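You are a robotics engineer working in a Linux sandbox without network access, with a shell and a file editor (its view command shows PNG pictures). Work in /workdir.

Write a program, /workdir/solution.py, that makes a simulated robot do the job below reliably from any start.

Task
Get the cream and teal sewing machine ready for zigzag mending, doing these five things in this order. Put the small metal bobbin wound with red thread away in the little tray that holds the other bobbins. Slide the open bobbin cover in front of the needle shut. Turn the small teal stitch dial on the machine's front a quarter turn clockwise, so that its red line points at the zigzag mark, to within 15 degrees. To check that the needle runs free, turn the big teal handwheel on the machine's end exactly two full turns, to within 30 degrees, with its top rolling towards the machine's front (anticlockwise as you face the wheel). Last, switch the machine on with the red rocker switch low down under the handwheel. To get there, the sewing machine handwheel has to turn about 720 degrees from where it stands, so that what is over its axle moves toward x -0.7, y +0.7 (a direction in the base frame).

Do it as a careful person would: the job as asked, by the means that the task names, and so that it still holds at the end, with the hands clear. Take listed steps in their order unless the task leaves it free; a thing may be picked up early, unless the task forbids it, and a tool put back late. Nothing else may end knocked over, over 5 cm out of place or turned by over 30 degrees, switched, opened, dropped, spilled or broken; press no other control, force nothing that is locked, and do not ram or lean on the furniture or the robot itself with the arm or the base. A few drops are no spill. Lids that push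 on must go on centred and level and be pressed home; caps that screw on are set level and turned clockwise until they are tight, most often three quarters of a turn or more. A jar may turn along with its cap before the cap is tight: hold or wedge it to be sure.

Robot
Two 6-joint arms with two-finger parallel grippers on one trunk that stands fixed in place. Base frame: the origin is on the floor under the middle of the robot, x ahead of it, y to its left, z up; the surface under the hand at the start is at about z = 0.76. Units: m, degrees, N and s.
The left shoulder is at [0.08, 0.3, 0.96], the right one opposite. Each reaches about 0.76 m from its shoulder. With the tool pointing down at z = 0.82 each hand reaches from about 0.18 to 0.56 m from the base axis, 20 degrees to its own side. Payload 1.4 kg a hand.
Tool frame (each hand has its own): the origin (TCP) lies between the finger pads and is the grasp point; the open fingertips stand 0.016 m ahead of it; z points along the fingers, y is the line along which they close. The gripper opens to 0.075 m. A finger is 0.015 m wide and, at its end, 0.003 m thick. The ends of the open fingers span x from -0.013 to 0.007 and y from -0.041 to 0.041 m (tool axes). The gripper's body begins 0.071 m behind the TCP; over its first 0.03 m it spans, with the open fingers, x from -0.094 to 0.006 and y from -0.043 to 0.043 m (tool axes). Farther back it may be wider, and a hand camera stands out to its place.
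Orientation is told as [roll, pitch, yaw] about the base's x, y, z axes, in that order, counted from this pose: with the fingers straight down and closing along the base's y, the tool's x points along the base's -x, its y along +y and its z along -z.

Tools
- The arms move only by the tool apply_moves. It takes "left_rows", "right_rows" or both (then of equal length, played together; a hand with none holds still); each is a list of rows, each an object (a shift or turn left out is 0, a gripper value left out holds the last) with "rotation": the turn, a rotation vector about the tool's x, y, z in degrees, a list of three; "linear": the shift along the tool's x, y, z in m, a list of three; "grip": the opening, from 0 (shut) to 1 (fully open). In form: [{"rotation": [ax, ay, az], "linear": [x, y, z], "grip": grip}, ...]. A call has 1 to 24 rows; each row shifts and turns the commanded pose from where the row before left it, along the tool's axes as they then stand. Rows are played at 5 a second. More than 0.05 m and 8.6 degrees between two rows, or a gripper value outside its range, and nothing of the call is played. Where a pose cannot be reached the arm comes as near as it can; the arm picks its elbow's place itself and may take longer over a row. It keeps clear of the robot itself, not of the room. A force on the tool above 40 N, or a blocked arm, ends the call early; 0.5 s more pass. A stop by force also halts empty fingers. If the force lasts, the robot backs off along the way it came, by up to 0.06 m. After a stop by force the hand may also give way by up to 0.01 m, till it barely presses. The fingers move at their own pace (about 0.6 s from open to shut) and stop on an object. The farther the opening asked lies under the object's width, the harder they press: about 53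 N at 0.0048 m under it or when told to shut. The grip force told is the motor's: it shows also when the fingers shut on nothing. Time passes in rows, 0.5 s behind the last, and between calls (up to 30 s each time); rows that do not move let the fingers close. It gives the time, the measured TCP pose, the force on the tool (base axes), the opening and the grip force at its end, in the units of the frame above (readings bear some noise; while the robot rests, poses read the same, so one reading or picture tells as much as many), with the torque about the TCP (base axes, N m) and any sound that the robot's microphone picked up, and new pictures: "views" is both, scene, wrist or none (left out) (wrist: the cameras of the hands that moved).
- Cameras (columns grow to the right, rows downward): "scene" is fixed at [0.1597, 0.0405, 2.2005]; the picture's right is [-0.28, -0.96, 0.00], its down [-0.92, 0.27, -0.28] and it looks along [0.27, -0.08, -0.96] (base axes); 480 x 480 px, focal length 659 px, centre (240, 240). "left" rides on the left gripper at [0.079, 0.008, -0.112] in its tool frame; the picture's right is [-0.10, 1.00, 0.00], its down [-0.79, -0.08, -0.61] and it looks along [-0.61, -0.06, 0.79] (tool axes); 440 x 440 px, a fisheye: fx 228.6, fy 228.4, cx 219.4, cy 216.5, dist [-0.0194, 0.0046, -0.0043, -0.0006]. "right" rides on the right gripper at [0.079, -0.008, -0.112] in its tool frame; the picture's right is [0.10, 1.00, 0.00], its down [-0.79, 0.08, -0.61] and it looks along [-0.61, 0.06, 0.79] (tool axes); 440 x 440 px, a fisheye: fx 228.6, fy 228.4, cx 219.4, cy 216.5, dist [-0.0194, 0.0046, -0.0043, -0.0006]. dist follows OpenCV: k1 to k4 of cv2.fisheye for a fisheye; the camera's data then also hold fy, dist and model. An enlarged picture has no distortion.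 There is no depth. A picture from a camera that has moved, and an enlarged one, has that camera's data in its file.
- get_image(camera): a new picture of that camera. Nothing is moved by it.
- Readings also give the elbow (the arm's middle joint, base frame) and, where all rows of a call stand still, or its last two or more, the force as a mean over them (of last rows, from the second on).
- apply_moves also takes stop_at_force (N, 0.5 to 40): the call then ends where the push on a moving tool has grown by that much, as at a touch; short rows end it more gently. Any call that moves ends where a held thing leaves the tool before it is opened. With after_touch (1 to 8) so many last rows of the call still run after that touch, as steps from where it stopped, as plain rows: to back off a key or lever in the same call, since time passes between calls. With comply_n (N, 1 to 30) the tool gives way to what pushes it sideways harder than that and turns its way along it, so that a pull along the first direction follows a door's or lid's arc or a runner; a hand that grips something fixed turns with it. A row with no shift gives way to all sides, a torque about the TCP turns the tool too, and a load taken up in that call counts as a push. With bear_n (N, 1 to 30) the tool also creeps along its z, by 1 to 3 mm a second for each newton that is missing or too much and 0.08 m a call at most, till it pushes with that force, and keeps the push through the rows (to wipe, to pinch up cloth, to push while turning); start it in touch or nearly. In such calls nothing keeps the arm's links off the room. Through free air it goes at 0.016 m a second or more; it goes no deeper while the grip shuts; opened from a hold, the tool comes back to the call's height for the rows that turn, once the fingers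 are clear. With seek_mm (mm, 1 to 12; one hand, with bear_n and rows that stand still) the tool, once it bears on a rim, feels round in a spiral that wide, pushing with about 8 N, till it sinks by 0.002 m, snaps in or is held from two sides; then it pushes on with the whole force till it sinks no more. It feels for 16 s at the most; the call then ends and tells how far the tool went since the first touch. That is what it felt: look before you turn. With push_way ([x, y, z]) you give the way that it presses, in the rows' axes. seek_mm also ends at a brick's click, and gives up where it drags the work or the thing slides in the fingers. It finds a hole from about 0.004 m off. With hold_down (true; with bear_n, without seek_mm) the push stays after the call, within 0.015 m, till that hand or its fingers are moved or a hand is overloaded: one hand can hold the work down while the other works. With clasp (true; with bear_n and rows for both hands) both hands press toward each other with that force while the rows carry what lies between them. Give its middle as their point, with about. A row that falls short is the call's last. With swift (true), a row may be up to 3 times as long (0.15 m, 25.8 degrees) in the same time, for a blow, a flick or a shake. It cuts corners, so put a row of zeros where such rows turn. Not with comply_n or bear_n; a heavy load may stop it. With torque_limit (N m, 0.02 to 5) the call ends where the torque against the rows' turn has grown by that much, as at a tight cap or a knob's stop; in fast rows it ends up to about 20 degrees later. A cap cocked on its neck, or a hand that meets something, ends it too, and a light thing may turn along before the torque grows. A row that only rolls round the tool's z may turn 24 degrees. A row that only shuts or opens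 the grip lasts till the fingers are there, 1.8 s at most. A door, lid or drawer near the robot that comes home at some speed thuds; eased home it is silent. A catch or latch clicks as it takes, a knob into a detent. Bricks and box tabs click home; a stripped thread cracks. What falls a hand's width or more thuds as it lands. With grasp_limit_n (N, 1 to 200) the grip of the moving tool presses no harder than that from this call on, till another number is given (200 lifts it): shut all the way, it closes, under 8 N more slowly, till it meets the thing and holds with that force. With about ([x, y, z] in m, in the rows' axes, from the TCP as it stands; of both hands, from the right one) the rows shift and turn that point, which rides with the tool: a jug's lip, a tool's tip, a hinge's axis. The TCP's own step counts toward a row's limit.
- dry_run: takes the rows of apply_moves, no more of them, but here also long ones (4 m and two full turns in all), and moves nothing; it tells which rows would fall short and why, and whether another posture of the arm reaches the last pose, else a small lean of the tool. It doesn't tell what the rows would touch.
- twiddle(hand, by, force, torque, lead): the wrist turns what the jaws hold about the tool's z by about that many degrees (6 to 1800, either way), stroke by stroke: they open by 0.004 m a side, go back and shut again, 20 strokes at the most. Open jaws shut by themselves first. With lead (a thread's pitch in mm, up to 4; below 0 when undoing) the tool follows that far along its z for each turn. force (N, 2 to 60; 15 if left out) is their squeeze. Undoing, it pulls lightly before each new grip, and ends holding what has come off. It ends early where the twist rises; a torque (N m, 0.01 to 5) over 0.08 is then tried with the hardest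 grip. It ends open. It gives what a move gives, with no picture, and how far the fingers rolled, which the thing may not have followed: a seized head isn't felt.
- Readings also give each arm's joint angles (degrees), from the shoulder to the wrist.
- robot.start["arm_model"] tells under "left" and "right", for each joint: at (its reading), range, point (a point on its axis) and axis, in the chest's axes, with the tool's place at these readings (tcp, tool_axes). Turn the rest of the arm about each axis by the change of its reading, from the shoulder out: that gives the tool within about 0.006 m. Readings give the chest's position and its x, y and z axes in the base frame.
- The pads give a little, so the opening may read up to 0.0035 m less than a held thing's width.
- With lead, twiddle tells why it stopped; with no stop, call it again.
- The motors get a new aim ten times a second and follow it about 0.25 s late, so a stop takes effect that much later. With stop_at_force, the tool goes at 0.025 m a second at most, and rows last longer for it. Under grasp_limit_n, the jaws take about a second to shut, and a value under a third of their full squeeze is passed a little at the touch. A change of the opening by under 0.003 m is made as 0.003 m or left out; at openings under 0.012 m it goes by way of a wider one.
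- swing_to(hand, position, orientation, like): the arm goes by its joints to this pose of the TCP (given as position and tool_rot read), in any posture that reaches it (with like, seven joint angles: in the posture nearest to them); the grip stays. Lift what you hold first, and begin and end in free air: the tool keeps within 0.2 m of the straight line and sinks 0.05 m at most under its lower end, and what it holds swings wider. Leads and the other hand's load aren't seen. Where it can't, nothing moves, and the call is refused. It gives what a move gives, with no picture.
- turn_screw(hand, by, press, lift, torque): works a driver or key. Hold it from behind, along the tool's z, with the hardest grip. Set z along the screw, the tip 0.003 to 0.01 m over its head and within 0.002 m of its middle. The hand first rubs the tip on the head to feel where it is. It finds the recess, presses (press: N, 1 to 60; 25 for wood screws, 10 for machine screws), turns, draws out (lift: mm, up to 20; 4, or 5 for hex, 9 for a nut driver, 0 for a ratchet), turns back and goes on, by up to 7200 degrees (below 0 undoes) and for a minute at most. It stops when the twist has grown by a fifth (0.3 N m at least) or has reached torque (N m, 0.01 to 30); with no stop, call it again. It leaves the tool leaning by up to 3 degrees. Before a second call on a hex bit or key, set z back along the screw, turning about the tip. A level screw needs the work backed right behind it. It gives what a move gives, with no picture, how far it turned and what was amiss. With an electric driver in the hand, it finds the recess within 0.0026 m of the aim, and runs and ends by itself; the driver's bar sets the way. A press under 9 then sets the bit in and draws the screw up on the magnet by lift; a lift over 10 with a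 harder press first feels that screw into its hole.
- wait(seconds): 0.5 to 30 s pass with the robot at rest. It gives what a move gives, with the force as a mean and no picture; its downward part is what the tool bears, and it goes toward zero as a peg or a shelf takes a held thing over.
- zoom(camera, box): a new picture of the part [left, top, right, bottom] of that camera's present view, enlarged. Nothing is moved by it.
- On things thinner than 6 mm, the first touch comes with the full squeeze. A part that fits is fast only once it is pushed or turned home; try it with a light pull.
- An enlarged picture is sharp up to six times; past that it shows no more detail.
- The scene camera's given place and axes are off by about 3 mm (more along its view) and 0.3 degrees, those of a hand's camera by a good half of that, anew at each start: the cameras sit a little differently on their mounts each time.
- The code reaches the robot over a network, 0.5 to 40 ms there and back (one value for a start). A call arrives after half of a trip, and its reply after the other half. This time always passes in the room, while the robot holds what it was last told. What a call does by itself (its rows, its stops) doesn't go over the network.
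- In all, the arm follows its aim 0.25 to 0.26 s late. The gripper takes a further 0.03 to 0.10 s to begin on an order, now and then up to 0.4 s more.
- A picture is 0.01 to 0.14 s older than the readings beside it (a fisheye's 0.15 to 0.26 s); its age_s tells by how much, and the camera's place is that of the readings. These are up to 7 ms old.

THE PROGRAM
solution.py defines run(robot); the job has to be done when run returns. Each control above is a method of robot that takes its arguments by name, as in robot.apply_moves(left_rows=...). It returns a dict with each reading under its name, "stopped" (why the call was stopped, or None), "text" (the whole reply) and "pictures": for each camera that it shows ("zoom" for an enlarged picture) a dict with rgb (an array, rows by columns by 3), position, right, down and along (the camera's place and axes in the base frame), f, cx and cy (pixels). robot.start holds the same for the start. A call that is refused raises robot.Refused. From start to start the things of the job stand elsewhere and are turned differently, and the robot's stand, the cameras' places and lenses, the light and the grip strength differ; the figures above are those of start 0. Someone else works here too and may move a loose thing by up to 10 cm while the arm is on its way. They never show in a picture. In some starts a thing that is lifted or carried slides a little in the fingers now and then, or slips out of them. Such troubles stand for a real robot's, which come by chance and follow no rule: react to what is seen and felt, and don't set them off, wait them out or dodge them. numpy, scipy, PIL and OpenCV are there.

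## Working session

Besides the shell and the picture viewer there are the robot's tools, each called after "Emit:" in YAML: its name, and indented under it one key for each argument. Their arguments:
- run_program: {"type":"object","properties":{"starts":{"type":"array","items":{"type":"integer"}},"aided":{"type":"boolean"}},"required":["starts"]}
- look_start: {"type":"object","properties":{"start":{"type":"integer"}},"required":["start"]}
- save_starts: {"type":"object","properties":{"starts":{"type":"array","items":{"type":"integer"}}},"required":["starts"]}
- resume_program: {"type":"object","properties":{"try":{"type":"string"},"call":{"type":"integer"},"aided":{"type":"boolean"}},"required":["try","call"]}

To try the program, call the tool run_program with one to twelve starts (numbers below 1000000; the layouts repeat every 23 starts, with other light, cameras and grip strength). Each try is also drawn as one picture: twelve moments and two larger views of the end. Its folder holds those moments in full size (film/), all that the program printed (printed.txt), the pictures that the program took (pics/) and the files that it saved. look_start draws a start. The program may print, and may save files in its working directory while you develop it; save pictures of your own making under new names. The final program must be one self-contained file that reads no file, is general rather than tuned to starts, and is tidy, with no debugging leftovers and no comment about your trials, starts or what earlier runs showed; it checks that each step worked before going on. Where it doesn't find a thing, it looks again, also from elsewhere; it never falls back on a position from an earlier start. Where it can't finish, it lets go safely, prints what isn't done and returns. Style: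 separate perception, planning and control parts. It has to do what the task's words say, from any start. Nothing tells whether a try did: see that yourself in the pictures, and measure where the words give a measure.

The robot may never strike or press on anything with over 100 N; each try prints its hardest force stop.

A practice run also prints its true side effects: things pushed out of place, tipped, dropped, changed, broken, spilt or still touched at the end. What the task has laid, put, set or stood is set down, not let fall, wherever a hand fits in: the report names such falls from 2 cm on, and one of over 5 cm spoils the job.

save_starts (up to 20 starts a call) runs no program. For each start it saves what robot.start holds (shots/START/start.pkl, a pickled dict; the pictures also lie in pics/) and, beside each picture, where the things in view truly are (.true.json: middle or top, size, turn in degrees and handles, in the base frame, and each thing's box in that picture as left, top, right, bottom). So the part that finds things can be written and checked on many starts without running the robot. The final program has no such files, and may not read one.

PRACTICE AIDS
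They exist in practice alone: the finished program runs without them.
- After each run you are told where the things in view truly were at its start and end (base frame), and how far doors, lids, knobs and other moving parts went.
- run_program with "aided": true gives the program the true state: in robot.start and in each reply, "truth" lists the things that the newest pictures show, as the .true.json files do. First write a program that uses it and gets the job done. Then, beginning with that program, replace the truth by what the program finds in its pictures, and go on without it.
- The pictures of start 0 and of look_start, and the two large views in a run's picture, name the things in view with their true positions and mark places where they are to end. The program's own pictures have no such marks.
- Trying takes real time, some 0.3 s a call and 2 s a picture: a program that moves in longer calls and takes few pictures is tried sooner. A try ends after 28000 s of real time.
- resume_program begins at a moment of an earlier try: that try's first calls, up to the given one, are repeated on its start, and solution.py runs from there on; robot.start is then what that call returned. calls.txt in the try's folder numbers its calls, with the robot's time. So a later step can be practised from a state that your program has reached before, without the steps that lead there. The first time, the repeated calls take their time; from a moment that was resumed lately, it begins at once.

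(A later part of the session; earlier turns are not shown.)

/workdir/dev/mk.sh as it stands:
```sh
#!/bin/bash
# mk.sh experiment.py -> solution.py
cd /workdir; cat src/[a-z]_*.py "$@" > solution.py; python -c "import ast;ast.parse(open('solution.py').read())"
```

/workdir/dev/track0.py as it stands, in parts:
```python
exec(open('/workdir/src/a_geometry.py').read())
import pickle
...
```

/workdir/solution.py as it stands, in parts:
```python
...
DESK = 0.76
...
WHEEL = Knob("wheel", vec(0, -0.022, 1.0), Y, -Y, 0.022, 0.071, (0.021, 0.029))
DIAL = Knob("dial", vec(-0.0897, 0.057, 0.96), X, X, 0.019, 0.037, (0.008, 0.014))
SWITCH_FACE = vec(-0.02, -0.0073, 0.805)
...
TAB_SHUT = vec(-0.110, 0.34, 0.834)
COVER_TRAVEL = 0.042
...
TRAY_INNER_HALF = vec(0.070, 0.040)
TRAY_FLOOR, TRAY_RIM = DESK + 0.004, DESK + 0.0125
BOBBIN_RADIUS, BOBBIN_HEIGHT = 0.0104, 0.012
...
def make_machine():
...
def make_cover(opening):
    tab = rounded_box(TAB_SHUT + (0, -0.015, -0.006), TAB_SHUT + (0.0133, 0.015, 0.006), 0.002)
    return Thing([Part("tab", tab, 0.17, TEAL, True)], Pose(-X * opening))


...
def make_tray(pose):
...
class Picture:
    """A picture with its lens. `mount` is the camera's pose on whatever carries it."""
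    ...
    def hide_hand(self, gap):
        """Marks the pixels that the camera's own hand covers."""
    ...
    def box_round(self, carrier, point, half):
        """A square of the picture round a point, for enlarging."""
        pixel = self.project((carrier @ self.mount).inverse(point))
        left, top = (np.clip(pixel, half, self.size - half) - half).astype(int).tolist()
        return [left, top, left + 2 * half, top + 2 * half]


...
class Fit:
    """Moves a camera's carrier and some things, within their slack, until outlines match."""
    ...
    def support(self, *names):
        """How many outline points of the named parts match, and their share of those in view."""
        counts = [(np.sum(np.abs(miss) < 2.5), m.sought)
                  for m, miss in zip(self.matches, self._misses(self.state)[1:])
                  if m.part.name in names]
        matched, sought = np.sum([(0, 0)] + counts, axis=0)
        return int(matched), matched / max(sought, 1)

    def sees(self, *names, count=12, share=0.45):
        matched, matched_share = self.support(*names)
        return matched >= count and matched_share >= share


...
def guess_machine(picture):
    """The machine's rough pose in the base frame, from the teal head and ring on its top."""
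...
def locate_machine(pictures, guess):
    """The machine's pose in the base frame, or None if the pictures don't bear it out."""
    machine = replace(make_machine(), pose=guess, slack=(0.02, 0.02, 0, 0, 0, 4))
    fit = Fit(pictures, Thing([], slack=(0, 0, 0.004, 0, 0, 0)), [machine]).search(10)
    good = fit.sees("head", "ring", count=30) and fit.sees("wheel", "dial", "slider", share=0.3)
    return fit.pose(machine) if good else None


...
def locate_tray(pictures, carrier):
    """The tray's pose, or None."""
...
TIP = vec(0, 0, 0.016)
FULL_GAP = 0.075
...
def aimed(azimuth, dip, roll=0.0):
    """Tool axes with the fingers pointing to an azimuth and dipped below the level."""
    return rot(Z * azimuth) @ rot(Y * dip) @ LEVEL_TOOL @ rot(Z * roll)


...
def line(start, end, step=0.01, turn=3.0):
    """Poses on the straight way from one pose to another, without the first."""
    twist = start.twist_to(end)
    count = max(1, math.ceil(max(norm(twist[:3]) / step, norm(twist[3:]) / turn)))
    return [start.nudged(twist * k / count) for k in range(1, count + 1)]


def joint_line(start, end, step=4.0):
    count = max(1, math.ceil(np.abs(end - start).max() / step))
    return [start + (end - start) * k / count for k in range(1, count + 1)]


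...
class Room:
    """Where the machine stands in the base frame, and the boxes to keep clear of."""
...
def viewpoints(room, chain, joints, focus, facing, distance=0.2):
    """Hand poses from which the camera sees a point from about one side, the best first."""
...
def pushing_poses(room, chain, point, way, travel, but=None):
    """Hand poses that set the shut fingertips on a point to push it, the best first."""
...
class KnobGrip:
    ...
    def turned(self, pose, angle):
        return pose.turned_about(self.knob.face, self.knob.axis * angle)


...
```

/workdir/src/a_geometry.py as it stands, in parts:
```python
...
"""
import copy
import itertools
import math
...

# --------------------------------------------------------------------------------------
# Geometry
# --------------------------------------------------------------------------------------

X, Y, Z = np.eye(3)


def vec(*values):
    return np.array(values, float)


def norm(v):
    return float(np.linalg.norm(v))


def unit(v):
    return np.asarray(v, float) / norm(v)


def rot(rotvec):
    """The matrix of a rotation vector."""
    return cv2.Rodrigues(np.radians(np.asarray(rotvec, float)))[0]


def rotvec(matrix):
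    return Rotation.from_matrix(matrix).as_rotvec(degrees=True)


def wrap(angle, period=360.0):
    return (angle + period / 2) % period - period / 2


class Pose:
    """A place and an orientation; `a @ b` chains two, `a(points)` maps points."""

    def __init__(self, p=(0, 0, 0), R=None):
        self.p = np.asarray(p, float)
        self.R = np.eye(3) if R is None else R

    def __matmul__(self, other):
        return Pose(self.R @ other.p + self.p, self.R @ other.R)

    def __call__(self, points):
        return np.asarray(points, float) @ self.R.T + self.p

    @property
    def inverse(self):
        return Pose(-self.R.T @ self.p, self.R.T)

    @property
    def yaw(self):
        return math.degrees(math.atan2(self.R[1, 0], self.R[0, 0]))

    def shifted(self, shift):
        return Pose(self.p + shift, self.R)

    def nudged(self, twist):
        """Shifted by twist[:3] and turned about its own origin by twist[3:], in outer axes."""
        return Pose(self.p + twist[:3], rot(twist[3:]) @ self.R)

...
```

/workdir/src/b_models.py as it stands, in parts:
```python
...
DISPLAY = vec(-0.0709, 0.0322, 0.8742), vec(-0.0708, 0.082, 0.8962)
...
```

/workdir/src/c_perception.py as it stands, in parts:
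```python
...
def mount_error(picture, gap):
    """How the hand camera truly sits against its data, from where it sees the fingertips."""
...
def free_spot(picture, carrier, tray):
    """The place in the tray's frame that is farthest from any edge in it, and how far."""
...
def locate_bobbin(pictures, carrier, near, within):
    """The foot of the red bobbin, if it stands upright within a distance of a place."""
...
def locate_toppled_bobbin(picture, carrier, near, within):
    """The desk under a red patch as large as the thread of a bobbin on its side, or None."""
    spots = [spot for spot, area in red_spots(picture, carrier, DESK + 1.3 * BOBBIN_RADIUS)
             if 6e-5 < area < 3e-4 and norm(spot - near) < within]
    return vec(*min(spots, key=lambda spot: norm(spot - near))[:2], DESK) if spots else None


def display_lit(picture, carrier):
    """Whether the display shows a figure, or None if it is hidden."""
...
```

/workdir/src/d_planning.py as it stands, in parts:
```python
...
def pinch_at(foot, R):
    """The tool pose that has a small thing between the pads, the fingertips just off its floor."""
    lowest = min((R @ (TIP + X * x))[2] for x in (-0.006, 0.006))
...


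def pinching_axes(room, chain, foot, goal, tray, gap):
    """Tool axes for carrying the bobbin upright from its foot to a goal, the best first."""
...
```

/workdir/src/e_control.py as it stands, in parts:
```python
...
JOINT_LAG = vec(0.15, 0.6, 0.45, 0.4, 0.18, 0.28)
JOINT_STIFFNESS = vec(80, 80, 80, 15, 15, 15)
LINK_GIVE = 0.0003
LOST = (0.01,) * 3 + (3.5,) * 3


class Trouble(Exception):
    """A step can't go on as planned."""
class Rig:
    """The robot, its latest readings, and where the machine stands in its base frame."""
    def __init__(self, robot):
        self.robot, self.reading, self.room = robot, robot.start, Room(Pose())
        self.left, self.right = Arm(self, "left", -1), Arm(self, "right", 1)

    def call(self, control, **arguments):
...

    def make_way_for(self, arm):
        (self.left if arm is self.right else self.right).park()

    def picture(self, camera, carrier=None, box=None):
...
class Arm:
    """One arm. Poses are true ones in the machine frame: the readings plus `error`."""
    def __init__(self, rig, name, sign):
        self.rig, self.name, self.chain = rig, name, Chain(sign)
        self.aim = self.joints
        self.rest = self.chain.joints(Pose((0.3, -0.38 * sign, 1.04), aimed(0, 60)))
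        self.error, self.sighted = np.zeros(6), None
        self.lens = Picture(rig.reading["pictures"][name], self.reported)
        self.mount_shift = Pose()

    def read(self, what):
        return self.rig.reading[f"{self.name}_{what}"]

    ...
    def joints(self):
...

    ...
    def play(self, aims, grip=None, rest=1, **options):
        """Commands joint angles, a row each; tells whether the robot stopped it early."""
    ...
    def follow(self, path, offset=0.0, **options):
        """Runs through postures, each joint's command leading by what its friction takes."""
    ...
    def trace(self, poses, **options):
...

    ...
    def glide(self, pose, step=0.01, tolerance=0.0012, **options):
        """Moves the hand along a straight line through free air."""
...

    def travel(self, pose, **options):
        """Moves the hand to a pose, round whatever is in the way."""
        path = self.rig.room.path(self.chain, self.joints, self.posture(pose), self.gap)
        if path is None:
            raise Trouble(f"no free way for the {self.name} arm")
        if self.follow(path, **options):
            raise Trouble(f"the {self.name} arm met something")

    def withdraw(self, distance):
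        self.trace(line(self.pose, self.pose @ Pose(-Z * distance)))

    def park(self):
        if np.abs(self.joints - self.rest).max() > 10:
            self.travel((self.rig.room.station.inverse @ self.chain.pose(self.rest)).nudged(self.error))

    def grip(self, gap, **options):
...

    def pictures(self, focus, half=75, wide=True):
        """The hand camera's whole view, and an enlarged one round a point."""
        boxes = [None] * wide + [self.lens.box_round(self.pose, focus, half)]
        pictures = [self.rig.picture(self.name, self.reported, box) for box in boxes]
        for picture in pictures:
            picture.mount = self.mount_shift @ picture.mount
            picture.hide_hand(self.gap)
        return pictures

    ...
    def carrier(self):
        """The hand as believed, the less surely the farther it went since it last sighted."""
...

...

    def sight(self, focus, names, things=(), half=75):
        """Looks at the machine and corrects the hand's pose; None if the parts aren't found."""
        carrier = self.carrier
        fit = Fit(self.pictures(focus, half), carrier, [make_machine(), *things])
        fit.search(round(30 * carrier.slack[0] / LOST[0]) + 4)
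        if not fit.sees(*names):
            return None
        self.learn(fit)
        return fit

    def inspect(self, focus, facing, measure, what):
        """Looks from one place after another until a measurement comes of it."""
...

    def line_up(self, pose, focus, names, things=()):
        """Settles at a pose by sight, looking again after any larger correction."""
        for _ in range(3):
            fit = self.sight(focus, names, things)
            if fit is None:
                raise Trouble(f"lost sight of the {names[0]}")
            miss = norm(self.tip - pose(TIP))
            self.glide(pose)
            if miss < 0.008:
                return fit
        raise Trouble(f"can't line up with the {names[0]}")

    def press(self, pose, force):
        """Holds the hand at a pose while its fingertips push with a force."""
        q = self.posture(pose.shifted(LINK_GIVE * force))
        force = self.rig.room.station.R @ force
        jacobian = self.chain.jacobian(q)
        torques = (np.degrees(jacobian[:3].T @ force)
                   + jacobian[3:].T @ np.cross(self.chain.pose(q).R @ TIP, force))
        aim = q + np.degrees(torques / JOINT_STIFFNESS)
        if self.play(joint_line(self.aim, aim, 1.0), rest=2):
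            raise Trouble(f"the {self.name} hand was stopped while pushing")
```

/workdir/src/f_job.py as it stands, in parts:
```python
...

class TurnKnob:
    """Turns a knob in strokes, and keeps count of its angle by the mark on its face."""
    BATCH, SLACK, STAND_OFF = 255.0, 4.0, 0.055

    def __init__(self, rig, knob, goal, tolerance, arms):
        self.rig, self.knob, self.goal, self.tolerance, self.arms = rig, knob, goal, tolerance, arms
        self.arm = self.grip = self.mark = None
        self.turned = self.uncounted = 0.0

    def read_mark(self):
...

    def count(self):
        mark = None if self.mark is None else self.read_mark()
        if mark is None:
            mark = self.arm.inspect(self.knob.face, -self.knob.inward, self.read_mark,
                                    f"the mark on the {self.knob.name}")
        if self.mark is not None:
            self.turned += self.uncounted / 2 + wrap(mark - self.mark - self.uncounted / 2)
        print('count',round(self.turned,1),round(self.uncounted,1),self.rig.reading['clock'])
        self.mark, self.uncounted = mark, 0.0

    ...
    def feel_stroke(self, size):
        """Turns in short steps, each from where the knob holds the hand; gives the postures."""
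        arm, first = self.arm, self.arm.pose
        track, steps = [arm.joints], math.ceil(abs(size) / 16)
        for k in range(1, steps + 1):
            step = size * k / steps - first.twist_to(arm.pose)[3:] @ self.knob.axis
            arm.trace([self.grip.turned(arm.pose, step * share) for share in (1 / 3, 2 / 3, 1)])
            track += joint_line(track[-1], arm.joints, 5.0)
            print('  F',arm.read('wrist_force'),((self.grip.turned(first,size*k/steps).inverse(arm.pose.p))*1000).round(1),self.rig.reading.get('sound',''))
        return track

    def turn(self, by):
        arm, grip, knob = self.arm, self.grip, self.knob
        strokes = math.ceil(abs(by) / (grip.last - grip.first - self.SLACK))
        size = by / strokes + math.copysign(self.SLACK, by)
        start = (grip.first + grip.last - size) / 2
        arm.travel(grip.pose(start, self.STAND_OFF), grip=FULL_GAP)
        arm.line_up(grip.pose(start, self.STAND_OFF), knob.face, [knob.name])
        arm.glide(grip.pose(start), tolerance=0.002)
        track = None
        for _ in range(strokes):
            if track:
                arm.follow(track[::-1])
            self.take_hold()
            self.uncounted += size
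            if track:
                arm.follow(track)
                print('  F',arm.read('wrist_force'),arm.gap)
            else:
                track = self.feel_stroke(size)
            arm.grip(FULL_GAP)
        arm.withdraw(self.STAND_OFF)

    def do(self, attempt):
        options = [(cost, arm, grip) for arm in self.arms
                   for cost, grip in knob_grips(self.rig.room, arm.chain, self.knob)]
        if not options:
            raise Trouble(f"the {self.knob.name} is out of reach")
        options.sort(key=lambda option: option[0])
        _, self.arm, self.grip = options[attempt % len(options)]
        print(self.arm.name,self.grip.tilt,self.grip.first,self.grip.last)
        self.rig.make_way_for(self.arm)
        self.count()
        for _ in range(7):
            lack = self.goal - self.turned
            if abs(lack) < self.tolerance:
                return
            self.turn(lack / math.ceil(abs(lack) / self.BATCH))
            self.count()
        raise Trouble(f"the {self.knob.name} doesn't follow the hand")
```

```bash
cd /workdir; python - <<'E'
s=open('src/e_control.py').read()
s=s.replace('''LINK_GIVE = 0.0003
''','''LINK_GIVE = 0.0003
MOST_PUSH = 30.0
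''')
s=s.replace('''        self.left, self.right = Arm(self, "left", -1), Arm(self, "right", 1)
''','''        self.arms = [Arm(self, "left", -1), Arm(self, "right", 1)]
''')
s=s.replace('''    def make_way_for(self, arm):
        (self.left if arm is self.right else self.right).park()
''','''    def arms_by(self, point):
        """The arms, the one nearer to a point first."""
        return sorted(self.arms, key=lambda arm: norm(arm.chain.root - self.room.station(point)))

    def make_way_for(self, arm):
        for other in self.arms:
            if other is not arm:
                other.park()
''')
s=s.replace('''        self.error, self.sighted = np.zeros(6), None
        self.lens = Picture(rig.reading["pictures"][name], self.reported)
        self.mount_shift = Pose()
''','''        self.error, self.sighted, self.view = np.zeros(6), None, []
        self.lens = Picture(rig.reading["pictures"][name], self.reported)
        self.mount_error = mount_error(self.lens, self.gap)
''')
s=s.replace('''            raise Trouble(f"the {self.name} arm met something")
''','''            raise Trouble(f"the {self.name} arm met something")
        slack = 2 * JOINT_LAG + 0.5
        self.aim = np.clip(self.aim, self.joints - slack, self.joints + slack)
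''')
s=s.replace('''            self.travel((self.rig.room.station.inverse @ self.chain.pose(self.rest)).nudged(self.error))
''','''            rest = self.rig.room.station.inverse @ self.chain.pose(self.rest)
            self.travel(rest.nudged(self.error))
''')
a=s.index('    def pictures(self'); b=s.index('    @property\n    def carrier')
s=s[:a]+'''    def look(self, focus, half=75):
        """Takes the hand camera's whole view, and an enlarged one round a point."""
        boxes = None, self.lens.box_round(self.pose, focus, half)
        self.view = [self.rig.picture(self.name, self.reported, box) for box in boxes]
        for picture in self.view:
            picture.mount = self.mount_error @ picture.mount
            picture.hide_hand(self.gap)
        return self.view

'''+s[b:]
s=s.replace('''    def sight(self, focus, names, things=(), half=75):''','''    def sight(self, focus, names=(), things=(), half=75):''')
s=s.replace('''        carrier = self.carrier
        fit = Fit(self.pictures(focus, half), carrier, [make_machine(), *things])
        fit.search(round(30 * carrier.slack[0] / LOST[0]) + 4)
''','''        fit = Fit(self.look(focus, half), self.carrier, [make_machine(), *things])
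        doubt = min(1.0, max(body.slack[0] for body in fit.bodies) / LOST[0])
        fit.search(round(30 * doubt) + 4)
''')
s=s.replace('''        if self.play(joint_line(self.aim, aim, 1.0), rest=2):
            raise Trouble(f"the {self.name} hand was stopped while pushing")
''','''        if self.play(joint_line(self.aim, aim, pace), rest=2):
            raise Trouble(f"the {self.name} hand was stopped while pushing")

    def push(self, pose, way, travel, surplus):
        """Pushes along a way, harder while it sticks, up to a click or `surplus` N at its end."""
        force, limit, along = 2.0, MOST_PUSH, 0.0
        while force <= limit:
            self.press(pose.shifted(way * along), way * force, 0.3)
            gone = way @ (self.tip - pose(TIP)) - LINK_GIVE * force
            print('  N', force, round(along * 1e3), ((self.tip - pose(TIP)) * 1e3).round(1), self.rig.reading.get("heard"))
            if "click" in str(self.rig.reading.get("heard")):
                break
            if gone > travel - 0.004:
                limit = min(limit, force + surplus)
            if gone < along - 0.003 or along >= travel:
                force += 2.5
            along = min(max(along, gone + 0.006), travel + 0.001)
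        self.press(pose.shifted(way * (gone - 0.006)), way * 0.0, 1.0)
''').replace("def press(self, pose, force):","def press(self, pose, force, pace):")
open('src/e_control.py','w').write(s)

s=open('src/f_job.py').read()
head='''
# --------------------------------------------------------------------------------------
# The job
# --------------------------------------------------------------------------------------

class Step:
    """A part of the job. `do` may be called again after trouble, and ends with its own check."""
    title = ""

    def __init__(self, rig):
        self.rig, self.arm = rig, None

    def use(self, arm):
        self.rig.make_way_for(arm)
        self.arm = arm

    def choose(self, point, plan, attempt):
        """One of the options that `plan` gives the nearest arm that has any, by turns."""
        for arm in self.rig.arms_by(point):
            options = plan(self.rig.room, arm.chain)
            if options:
                self.use(arm)
                return options[attempt % len(options)]
        raise Trouble("it is out of reach")

    def poke(self, pose, way, travel, surplus, name, things=()):
        """Brings the shut fingertips to a part by sight, and pushes it."""
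        arm, point = self.arm, pose(TIP)
        arm.travel(pose @ Pose(-0.07 * Z), grip=FULL_GAP)
        arm.line_up(pose @ Pose(-0.035 * Z), point, [name], things)
        arm.glide(pose.shifted(-0.012 * way), grip=0.02)
        arm.sight(point, [name], things)
        arm.glide(pose.shifted(-0.005 * way), grip=0)
        arm.push(pose, way, travel, surplus)
        arm.withdraw(0.05)
        arm.grip(FULL_GAP)

    def let_go(self):
        if self.arm:
            self.arm.grip(FULL_GAP)
            self.arm.withdraw(0.05)


class StowBobbin(Step):
    title = "put the red bobbin in the tray"
    SEARCH = [(-0.22, 0.28), (-0.2, 0.12), (-0.22, 0.45), (-0.34, 0.28), (-0.34, 0.1), (-0.2, -0.05)]
    GAP, HOVER, CARRY = 0.04, 0.05, 0.02

    def __init__(self, rig):
        super().__init__(rig)
        self.tray = self.foot = self.taken_at = None

    def find_bobbin(self, near, within):
        """The bobbin's foot in the arm's latest view, or None."""
        arm = self.arm
        foot = locate_bobbin(arm.view, arm.pose, near, within)
        if foot is None and self.foot is not None:
            foot = locate_toppled_bobbin(arm.view[0], arm.pose, self.foot, 0.15)
        print(' bobbin', foot if foot is None else (foot * 1e3).round(1), (arm.error[:3] * 1e3).round(1), arm.error[3:].round(1))
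        return foot

    def search(self):
        """Looks over the desk, from place to place, until it has seen the tray and the bobbin."""
        tray = foot = None
        places = [vec(x, y, DESK) for x, y in self.SEARCH]
        for focus in places if self.foot is None else [self.foot] + places:
            self.use(self.rig.arms_by(focus)[0])
            arm = self.arm
            arm.find_bearings()
            for pose in viewpoints(self.rig.room, arm.chain, arm.joints, focus,
                                   unit((-0.5, 0, 1)), 0.22)[:2]:
                arm.travel(pose, grip=FULL_GAP)
                arm.sight(focus, half=100)
                tray = tray or locate_tray(arm.view, arm.pose)
                foot = self.find_bobbin(focus, 0.3) if foot is None else foot
                if tray and foot is not None:
                    self.tray, self.foot = tray, foot
                    return
        raise Trouble("can't find the bobbin" if tray else "can't find the tray")

    def stowed(self):
        return np.all(np.abs(self.tray.inverse(self.foot)[:2]) < TRAY_INNER_HALF - 0.004)

    def sight_tray(self, focus, half=75):
        tray = make_tray(self.tray, 0.004)
        fit = self.arm.sight(focus, ["tray"], [tray], half)
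        if fit:
            self.tray = fit.pose(tray)
        return fit

    def measure_spot(self):
        if not self.sight_tray(self.tray(Z * TRAY_FLOOR), 100):
            return None
        spot, room = free_spot(self.arm.view[-1], self.arm.pose, self.tray)
        print(' spot', (spot * 1e3).round(1), round(room * 1e3, 1), (self.tray.p * 1e3).round(1))
        return spot + Z * TRAY_FLOOR if room > BOBBIN_RADIUS + 0.003 else None

    def close_in(self, R, height, tolerance):
        """Brings the fingers by sight to a height over the bobbin."""
        arm = self.arm
        arm.glide(pinch_at(self.foot + Z * height, R))
        for _ in range(3):
            arm.sight(self.foot, things=[make_tray(self.tray, 0.004)], half=60)
            foot = self.find_bobbin(self.foot * (1, 1, 0) + Z * DESK, 0.03)
            if foot is None or norm(foot - self.foot) > 0.03:
                raise Trouble("the bobbin is no longer where it was")
            self.foot, pose = foot, pinch_at(foot + Z * height, R)
            miss = norm(arm.tip - pose(TIP))
            arm.glide(pose)
            if miss < tolerance:
                return
        raise Trouble("can't line up with the bobbin")

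    def pick(self, R):
        arm = self.arm
        arm.travel(pinch_at(self.foot + Z * self.HOVER, R), grip=self.GAP)
        self.close_in(R, self.HOVER, 0.015)
        self.close_in(R, 0.012, 0.004)
        arm.glide(pinch_at(self.foot, R), 0.005)
        arm.grip(0, grasp_limit_n=25)
        self.taken_at = arm.pose
        print(' gap', arm.gap, ((arm.tip - pinch_at(self.foot, R)(TIP)) * 1e3).round(1))
        self.check_hold()

    def check_hold(self):
        if not 0.007 < self.arm.gap < 2 * BOBBIN_RADIUS + 0.004:
            raise Trouble("the bobbin isn't between the fingers")

    def place(self, spot):
        """Carries the bobbin just over the tray's rim, and sets it on the floor."""
        arm = self.arm

        def holding_at(foot):
            return self.taken_at.shifted(foot - self.foot)

        arm.glide(holding_at(self.foot + Z * self.CARRY), 0.005, 0.003)
        for _ in range(3):
            above = holding_at(self.tray(spot * (1, 1, 0)) + Z * (DESK + self.CARRY))
            arm.glide(above)
            self.check_hold()
            if not self.sight_tray(self.tray(spot)):
                raise Trouble("the tray is no longer where it was")
            miss = (arm.tip - holding_at(self.tray(spot))(TIP))
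            print(' over', (miss * 1e3).round(1), arm.gap)
            if norm(miss[:2]) < 0.004:
                break
        goal = self.tray(spot)
        arm.glide(holding_at(goal + Z * 0.012), 0.005)
        arm.glide(holding_at(goal + Z * 0.002), 0.003)
        arm.trace(line(arm.pose, holding_at(goal - Z * 0.001), 0.002))
        print(' down', ((arm.tip - holding_at(goal)(TIP)) * 1e3).round(1), arm.gap)
        self.foot = goal
        self.release()

    def release(self):
        arm, self.taken_at = self.arm, None
        arm.grip(max(arm.gap + 0.007, 2 * BOBBIN_RADIUS + 0.005), rest=3)
        arm.trace(line(arm.pose, arm.pose.shifted(Z * self.HOVER), 0.006))

    def do(self, attempt):
        self.search()
        if self.stowed():
            return
        spot = self.arm.inspect(self.tray(Z * TRAY_FLOOR), Z, self.measure_spot,
                                "a free place in the tray")
        R = self.choose(self.foot, lambda room, chain: pinching_axes(
            room, chain, self.foot, self.tray(spot), self.tray, self.GAP), attempt // 2)
        self.arm.find_bearings()
        self.pick(R)
        self.place(spot)
        self.search()
        if not self.stowed():
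            raise Trouble("the bobbin isn't in the tray")

    def let_go(self):
        arm = self.arm
        if self.taken_at and arm.gap > 0.007:
            arm.glide(self.taken_at.shifted(Z * self.CARRY), tolerance=0.003)
            arm.glide(self.taken_at, 0.004, 0.002)
        if arm:
            self.release()


class ShutCover(Step):
    title = "slide the bobbin cover shut"

    def measure(self):
        cover = make_cover(COVER_TRAVEL / 2, COVER_TRAVEL / 2)
        fit = self.arm.sight(TAB_SHUT - X * COVER_TRAVEL / 3, ["tab"], [cover], 85)
        print(' cover', fit and round(-fit.pose(cover).p[0] * 1e3, 1), fit and fit.support("plate"))
        return -fit.pose(cover).p[0] if fit and fit.sees("plate") else None

    def opening(self):
        return self.arm.inspect(TAB_SHUT, unit((-1, 0, 1.2)), self.measure, "the cover")

    def do(self, attempt):
        self.use(self.rig.arms_by(TAB_SHUT)[0])
        opening = max(self.opening(), 0.0)
        point = TAB_SHUT - X * opening
        pose = self.choose(point, lambda room, chain: pushing_poses(
            room, chain, point, X, opening, "cover"), attempt // 2)
        self.poke(pose, X, opening, 5 + 10 * attempt, "tab", [make_cover(opening, 0.001)])
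        if self.opening() > 0.002:
            raise Trouble("the cover isn't quite shut")


'''
a=s.index('class TurnKnob')
s=head+s[a:]
s=s.replace("class TurnKnob:","class TurnKnob(Step):")
s=s.replace('''    def __init__(self, rig, knob, goal, tolerance, arms):
        self.rig, self.knob, self.goal, self.tolerance, self.arms = rig, knob, goal, tolerance, arms
        self.arm = self.grip = self.mark = None
        self.turned = self.uncounted = 0.0
''','''    def __init__(self, rig, title, knob, goal, tolerance, from_top):
        super().__init__(rig)
        self.title, self.knob, self.goal, self.tolerance = title, knob, goal, tolerance
        self.grip, self.mark = None, 0.0 if from_top else None
        self.turned = self.uncounted = 0.0
''')
s=s.replace("mark = None if self.mark is None else self.read_mark()","mark = self.read_mark() if self.uncounted else None")
s=s.replace("for arm in self.arms\n","for arm in self.rig.arms\n")
s=s.replace('''        _, self.arm, self.grip = options[attempt % len(options)]
        print(self.arm.name,self.grip.tilt,self.grip.first,self.grip.last)
        self.rig.make_way_for(self.arm)
''','''        _, arm, self.grip = options[attempt // 2 % len(options)]
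        print(arm.name,self.grip.tilt,self.grip.first,self.grip.last)
        self.use(arm)
''')
s=s.replace("""            print('  F',arm.read('wrist_force'),((self.grip.turned(first,size*k/steps).inverse(arm.pose.p))*1000).round(1),self.rig.reading.get('sound',''))\n""","").replace("""                print('  F',arm.read('wrist_force'),arm.gap)\n""","")
s+='''

class SwitchOn(Step):
    title = "switch the machine on"

    def measure(self):
        arm = self.arm
        fit = arm.sight(np.mean(DISPLAY, axis=0), ["dial"], half=50)
        return fit and display_lit(fit.pictures[-1], arm.pose)

    def do(self, attempt):
        point = SWITCH_FACE + vec(0, -0.001, 0.008)
        pose = self.choose(point, lambda room, chain: pushing_poses(room, chain, point, Y, 0),
                           attempt // 2)
        self.poke(pose, Y, 0.002, MOST_PUSH, "switch")
        if not self.arm.inspect(np.mean(DISPLAY, axis=0), -X, self.measure, "the display"):
            raise Trouble("the display stays dark")


def find_machine(rig):
    """The machine's pose, from the first view that shows it well enough."""
    def views():
        yield Picture(rig.robot.start["pictures"]["scene"])
        for arm in rig.arms:
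            lookout = Pose(arm.chain.root + (0.2, -0.08 * arm.chain.sign, 0.35), aimed(0, 65))
            arm.follow(joint_line(arm.joints, arm.chain.joints(lookout)))
        for camera in ("scene", "left", "right"):
            yield rig.picture(camera)

    for arm in rig.arms:
        arm.trace(line(arm.pose, arm.pose.shifted(0.08 * Z), 0.025))
    for picture in views():
        station = locate_machine([picture], guess_machine(picture))
        if station:
            return station
    raise Trouble("can't find the sewing machine")


def carry_out(step, attempts=6):
    """Tries a step until its check passes; gives the last trouble if it never does."""
    for attempt in range(attempts):
        try:
            step.do(attempt)
            print('done', step.title, step.rig.reading['clock'])
            return None
        except Trouble as trouble:
            print(f"Trying to {step.title}: {trouble}.")
            last = trouble
        with contextlib.suppress(Trouble):
            step.let_go()
    return last


def run(robot):
    rig = Rig(robot)
    steps = [StowBobbin(rig), ShutCover(rig),
             TurnKnob(rig, "set the dial to zigzag", DIAL, 90, 5, from_top=True),
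             TurnKnob(rig, "turn the handwheel twice round", WHEEL, 720, 10, from_top=False),
             SwitchOn(rig)]
    try:
        rig.room = Room(find_machine(rig))
        while steps and not carry_out(steps[0]):
            steps.pop(0)
        for arm in rig.arms:
            arm.park()
    except Trouble as trouble:
        print(f"Stopped: {trouble}.")
    print("Not done: " + "; ".join(step.title for step in steps) + "." if steps else "All done.")
'''
open('src/f_job.py','w').write(s)
s=open('src/e_control.py').read()
s=s.replace('''    def line_up(self''','''    def find_bearings(self):
        """Makes the first sighting from where much of the machine is in view."""
        if self.sighted is None:
            focus = vec(-0.06, np.clip(self.pose.p[1], 0.06, 0.3), 0.9)
            self.inspect(focus, unit((-1, 0, 0.5)), lambda: self.sight(focus, ["head", "dial"]),
                         "the machine")

    def line_up(self''')
open('src/e_control.py','w').write(s)
s=open('src/a_geometry.py').read().replace("import copy\n","import contextlib\nimport copy\n"); open('src/a_geometry.py','w').write(s)
E
cat > dev/x_rec.py <<'E'

import pickle
np.set_printoptions(precision=4, suppress=True, linewidth=160)
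class Recorder:
    def __init__(s,robot): s._r=robot; s.start=robot.start; s.Refused=robot.Refused; s.log=[]
    def __getattr__(s,name):
        def f(**k):
            r=getattr(s._r,name)(**k); s.log.append((name,k,r))
            if r.get('stopped'): print('STOP',len(s.log),r['stopped'])
            if name=='apply_moves' and r.get('heard'): print('HEARD',len(s.log),r['heard'])
            return r
        return f
    def save(s):
        def small(r):
            r=dict(r); r['pictures']={n:{**p,'rgb':cv2.imencode('.png',np.asarray(p['rgb'],np.uint8))[1]} for n,p in r.get('pictures',{}).items()}; return r
        pickle.dump([('start',{},small(s.start))]+[(n,k,small(r)) for n,k,r in s.log],open('rec.pkl','wb'))
main=run
def run(robot):
    import traceback
    rec=Recorder(robot)
    try: main(rec)
    except Exception: print(traceback.format_exc()[-900:])
    finally: rec.save()
E
dev/mk.sh dev/x_rec.py; python -m pyflakes solution.py 2>&1 | head
```

```text
python3.13: No module named pyflakes
```

Emit:
run_program:
  starts: [1]

```text
start 1: the program ran to its end; ended at 666 s after 513 calls; force stops 0; side effects: none; picture: runs/014_start1/film.png
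truly, at the start (base frame, m): bobbin middle [0.396, 0.276, 0.766], turned 170.0 degrees; bobbin tray top [0.37, 0.37, 0.763], turned 180.0 degrees; sewing machine bobbin cover middle [0.493, 0.34, 0.837], slid to 0.042 (shut 0.0, open 0.042); sewing machine stitch dial middle [0.54, 0.057, 0.96], turned to 0.0 degrees (shut 0.0, open 180.0); sewing machine handwheel middle [0.62, -0.012, 1.0], turned to -0.0 degrees (shut 0.0, open 360.0); sewing machine power switch middle [0.6, -0.004, 0.805], turned to -7.0 degrees (shut -7.0, open 7.0); bobbin middle [0.387, 0.35, 0.77], turned 90.0 degrees; bobbin middle [0.421, 0.35, 0.77], turned 90.0 degrees; bobbin tray middle [0.37, 0.37, 0.766], turned 180.0 degrees; bobbin middle [0.387, 0.39, 0.77], turned 90.0 degrees; bobbin middle [0.421, 0.39, 0.77], turned 90.0 degrees; bobbin middle [0.319, 0.35, 0.77], turned 90.0 degrees; bobbin middle [0.353, 0.39, 0.77], turned 90.0 degrees; bobbin middle [0.319, 0.39, 0.77], turned 90.0 degrees; thread spool middle [0.362, -0.17, 0.786], turned -180.0 degrees; pin cushion middle [0.502, -0.208, 0.78]
truly, at the end (base frame, m): bobbin middle [0.357, 0.358, 0.77], turned 170.0 degrees; bobbin tray top [0.37, 0.37, 0.763], turned -180.0 degrees; sewing machine bobbin cover middle [0.535, 0.34, 0.837], slid to 0.0 (shut 0.0, open 0.042); sewing machine stitch dial middle [0.54, 0.057, 0.96], turned to 90.0 degrees (shut 0.0, open 180.0); sewing machine handwheel middle [0.62, -0.011, 1.0], turned to 725.9 degrees (shut 0.0, open 360.0); sewing machine power switch middle [0.6, -0.004, 0.805], turned to 7.0 degrees (shut -7.0, open 7.0); bobbin middle [0.319, 0.39, 0.77], turned 90.0 degrees; bobbin middle [0.319, 0.35, 0.77], turned 90.0 degrees; bobbin middle [0.353, 0.39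, 0.77], turned 90.0 degrees; sewing machine start button middle [0.562, 0.338, 0.95], slid to -0.0 (shut 0.0, open 0.002); bobbin middle [0.387, 0.39, 0.77], turned 90.0 degrees; bobbin middle [0.387, 0.35, 0.77], turned 90.0 degrees; bobbin tray middle [0.37, 0.37, 0.766], turned -180.0 degrees; bobbin middle [0.421, 0.39, 0.77], turned 90.0 degrees; bobbin middle [0.421, 0.35, 0.77], turned 90.0 degrees; sewing machine speed slider middle [0.56, 0.232, 1.011], slid to 0.0 (shut 0.0, open 0.05)
truly, parts that move: sewing machine bobbin cover slides from 0 (shut) to 42 (open) mm: 42 at the start, -0 to 42 on the way, 0 at the end; sewing machine stitch dial turns from 0 (shut) to 180 (open) degrees: 0 at the start, 0 to 94.3 on the way, 90 at the end; sewing machine handwheel turns from 0 (shut) to 360 (open) degrees: -0 at the start, -0.1 to 725.9 on the way, 725.9 at the end; sewing machine power switch turns from -7 (shut) to 7 (open) degrees: -7 at the start, -7 to 7 on the way, 7 at the end; sewing machine start button slides from 0 (shut) to 2 (open) mm: -0 at the start, -0 to -0 on the way, -0 at the end; sewing machine speed slider slides from 0 (shut) to 50 (open) mm: 0 at the start, 0 to 0 on the way, 0 at the end; sewing machine foot lever turns from 0 (shut) to 60 (open) degrees: 60 at the start, 59.8 to 60 on the way, 59.8 at the end; sewing machine needle bar slides from 0 (shut) to 11 (open) mm: 0 at the start, 0 to 0.8 on the way, 0.8 at the end
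d in row 4 (right hand): the arm was blocked (hand on something outside); the commanded pose is now the measured one
Trying to switch the machine on: the right hand was stopped while pushing.
  N 2.0 0 [-1.3  5.5  5.4] None
  N 2.0 3 [-0.7  5.7  5.8] None
  N 4.5 3 [0.2 7.  6.5] None
  N 7.0 3 [-0.3  8.   6.6] None
  N 9.5 3 [-0.6  9.5  7. ] None
  N 12.0 3 [-0.7 10.5  6.9] None
  N 14.5 3 [-1.1 11.5  7. ] None
  N 17.0 3 [-1.1 12.7  7.4] None
  N 19.5 3 [-1.6 13.7  7.7] None
  N 22.0 3 [-2.1 14.7  8.2] None
  N 24.5 3 [-2.2 15.9  8.2] None
  N 27.0 3 [-2.6 16.7  8.6] None
STOP 388 stopped in row 5 (right hand): the arm was blocked (hand on something outside); the commanded pose is now the measured one
Trying to switch the machine on: the right hand was stopped while pushing.
  N 2.0 0 [5.8 4.3 9.4] None
  N 2.0 3 [6.  4.5 9.3] None
  N 4.5 3 [6.3 5.2 9.3] None
  N 7.0 3 [5.8 6.3 9.7] None
  N 9.5 3 [ 5.5  7.3 10. ] None
  N 12.0 3 [ 5.2  8.6 10.3] None
  N 14.5 3 [ 4.9  9.6 10.7] None
  N 17.0 3 [ 4.4 10.8 10.7] None
  N 19.5 3 [ 4.1 11.9 11.2] None
  N 22.0 3 [ 3.8 12.9 11.5] None
  N 24.5 3 [ 3.6 13.9 11.6] None
  N 27.0 3 [ 3.2 15.  12. ] None
STOP 428 stopped in row 3 (right hand): the arm was blocked (hand on something outside); the commanded pose is now the measured one
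Trying to switch the machine on: the right hand was stopped while pushing.
  N 2.0 0 [0.3 4.3 3.5] None
  N 2.0 3 [1.6 4.8 5.1] None
  N 4.5 3 [2.5 5.9 5.8] None
  N 7.0 3 [2.1 7.1 6.2] None
  N 9.5 3 [1.7 8.  6.4] None
  N 12.0 3 [1.5 9.3 6.6] None
  N 14.5 3 [ 1.1 10.4  7.1] None
  N 17.0 3 [ 0.7 11.4  7.3] None
  N 19.5 3 [ 0.3 12.3  7.7] None
  N 22.0 3 [ 0.  13.7  8. ] None
  N 24.5 3 [-0.4 14.4  8.2] None
STOP 469 stopped in row 6 (right hand): the arm was blocked (hand on something outside); the commanded pose is now the measured one
Trying to switch the machine on: the right hand was stopped while pushing.
  N 2.0 0 [-0.6  3.   1.4] None
  N 2.0 3 [0.2 3.4 2.5] None
  N 4.5 3 [0.1 4.4 4.2] None
  N 7.0 3 [2.7 5.9 5.4] None
  N 9.5 3 [2.3 6.6 4.7] None
  N 12.0 3 [2.  7.7 5.2] None
  N 14.5 3 [1.5 9.  5.5] None
  N 17.0 3 [ 1.  10.   5.8] None
  N 19.5 3 [ 0.6 11.1  6.3] None
  N 22.0 3 [ 0.7 12.2  6.7] None
  N 24.5 3 [ 0.2 13.3  7. ] None
STOP 510 stopped in row 6 (right hand): the arm was blocked (hand on something outside); the commanded pose is now the measured one
Trying to switch the machine on: the right hand was stopped while pushing.
Not done: switch the machine on.
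```

```bash
cd /workdir; head -110 runs/014_start1/printed.txt | cut -c1-170
```

```text
 bobbin [-224.9  275.5  760.4] [ 1.6 -2.9 -1. ] [ 3.1 -0.3 -1.7]
 spot [-14.7 -12.1   0. ] 18.4 [-249.3  369.3    0. ]
 bobbin [-222.7  268.3  760.4] [ 9.3 -7.4  3.8] [ 2.7  0.4 -2.3]
 bobbin [-224.   272.2  761. ] [ 6.9 -4.6  4.4] [ 3.  -0.4 -2. ]
 gap 0.0199 [ 2.6 -0.2  1.9]
 over [-0.3  2.9 15.1] 0.0199
 down [ 0.1 -1.1 -0.6] 0.0199
 bobbin [-265.4  357.8  765.7] [ 3.3 -0.2  2.7] [ 2.8 -0.3 -1.4]
done put the red bobbin in the tray 69.2
 cover 40.1 (90, np.float64(0.9375))
  N 2.0 0 [-1.8  0.  -1.6] None
  N 2.0 4 [ 0.8  0.1 -1.6] None
  N 4.5 6 [8.1 0.4 1.3] None
  N 4.5 13 [18.   1.   7.7] None
  N 4.5 23 [28.7  1.4 11. ] None
  N 4.5 33 [39.6  1.4 11.4] None
HEARD 84 thud
  N 4.5 41 [44.2  1.  12. ] thud
  N 7.0 41 [44.8 -0.4 12.6] None
  N 9.5 41 [45.1 -0.5 12.8] None
 cover -1.8 (84, np.float64(0.875))
done slide the bobbin cover shut 124.7
left 0 -80 20
count -0.5 0.0 129.8
HEARD 107 click
count 86.8 94.5 151.3
done set the dial to zigzag 151.3
right 10 -115 -15
count 0.0 0.0 166.8
count 177.5 252.0 215.9
count 321.9 188.8 255.1
count 464.9 211.1 293.2
count 559.5 135.6 323.5
count 696.2 168.5 356.5
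count 725.5 27.8 372.9
done turn the handwheel twice round 372.9
HEARD 291 click
  N 2.0 0 [-3.   4.1  0.2] None
  N 2.0 3 [-2.1  4.5  0.3] None
  N 4.5 3 [0.5 5.9 3.7] None
  N 7.0 3 [0.3 7.  3.5] None
  N 9.5 3 [-0.   7.8  3.8] None
  N 12.0 3 [-0.3  9.2  4.1] None
  N 14.5 3 [-0.4 10.1  4.5] None
  N 17.0 3 [-0.6 11.1  4.8] None
  N 19.5 3 [-1.  12.3  4.9] None
  N 22.0 3 [-1.1 13.2  4.9] None
  N 24.5 3 [-1.  14.5  5.1] None
  N 27.0 3 [-1.4 15.5  5.5] None
STOP 308 stopped in row 6 (right hand): the arm was blocked (hand on something outside); the commanded pose is now the measured one
Trying to switch the machine on: the right hand was stopped while pushing.
  N 2.0 0 [5.8 2.5 9.6] None
  N 2.0 3 [ 7.6  2.8 11.2] None
  N 4.5 3 [ 7.8  3.7 11. ] None
  N 7.0 3 [ 7.2  4.8 11.5] None
  N 9.5 3 [ 6.9  6.  11.6] None
  N 12.0 3 [ 6.9  7.  11.8] None
  N 14.5 3 [ 6.8  8.1 12.2] None
  N 17.0 3 [ 6.5  9.1 12.6] None
  N 19.5 3 [ 6.3 10.5 12.7] None
  N 22.0 3 [ 6.  11.4 12.7] None
  N 24.5 3 [ 6.1 12.4 13.3] None
  N 27.0 3 [ 6.  13.4 13.3] None
STOP 349 stopped in row 4 (right hand): the arm was blocked (hand on something outside); the commanded pose is now the measured one
Trying to switch the machine on: the right hand was stopped while pushing.
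  N 2.0 0 [-1.3  5.5  5.4] None
  N 2.0 3 [-0.7  5.7  5.8] None
  N 4.5 3 [0.2 7.  6.5] None
  N 7.0 3 [-0.3  8.   6.6] None
  N 9.5 3 [-0.6  9.5  7. ] None
  N 12.0 3 [-0.7 10.5  6.9] None
  N 14.5 3 [-1.1 11.5  7. ] None
  N 17.0 3 [-1.1 12.7  7.4] None
  N 19.5 3 [-1.6 13.7  7.7] None
  N 22.0 3 [-2.1 14.7  8.2] None
  N 24.5 3 [-2.2 15.9  8.2] None
  N 27.0 3 [-2.6 16.7  8.6] None
STOP 388 stopped in row 5 (right hand): the arm was blocked (hand on something outside); the commanded pose is now the measured one
Trying to switch the machine on: the right hand was stopped while pushing.
  N 2.0 0 [5.8 4.3 9.4] None
  N 2.0 3 [6.  4.5 9.3] None
  N 4.5 3 [6.3 5.2 9.3] None
  N 7.0 3 [5.8 6.3 9.7] None
  N 9.5 3 [ 5.5  7.3 10. ] None
  N 12.0 3 [ 5.2  8.6 10.3] None
  N 14.5 3 [ 4.9  9.6 10.7] None
  N 17.0 3 [ 4.4 10.8 10.7] None
  N 19.5 3 [ 4.1 11.9 11.2] None
  N 22.0 3 [ 3.8 12.9 11.5] None
  N 24.5 3 [ 3.6 13.9 11.6] None
  N 27.0 3 [ 3.2 15.  12. ] None
STOP 428 stopped in row 3 (right hand): the arm was blocked (hand on something outside); the commanded pose is now the measured one
Trying to switch the machine on: the right hand was stopped while pushing.
  N 2.0 0 [0.3 4.3 3.5] None
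  N 2.0 3 [1.6 4.8 5.1] None
  N 4.5 3 [2.5 5.9 5.8] None
  N 7.0 3 [2.1 7.1 6.2] None
  N 9.5 3 [1.7 8.  6.4] None
  N 12.0 3 [1.5 9.3 6.6] None
  N 14.5 3 [ 1.1 10.4  7.1] None
  N 17.0 3 [ 0.7 11.4  7.3] None
  N 19.5 3 [ 0.3 12.3  7.7] None
  N 22.0 3 [ 0.  13.7  8. ] None
  N 24.5 3 [-0.4 14.4  8.2] None
STOP 469 stopped in row 6 (right hand): the arm was blocked (hand on something outside); the commanded pose is now the measured one
Trying to switch the machine on: the right hand was stopped while pushing.
  N 2.0 0 [-0.6  3.   1.4] None
  N 2.0 3 [0.2 3.4 2.5] None
  N 4.5 3 [0.1 4.4 4.2] None
  N 7.0 3 [2.7 5.9 5.4] None
```

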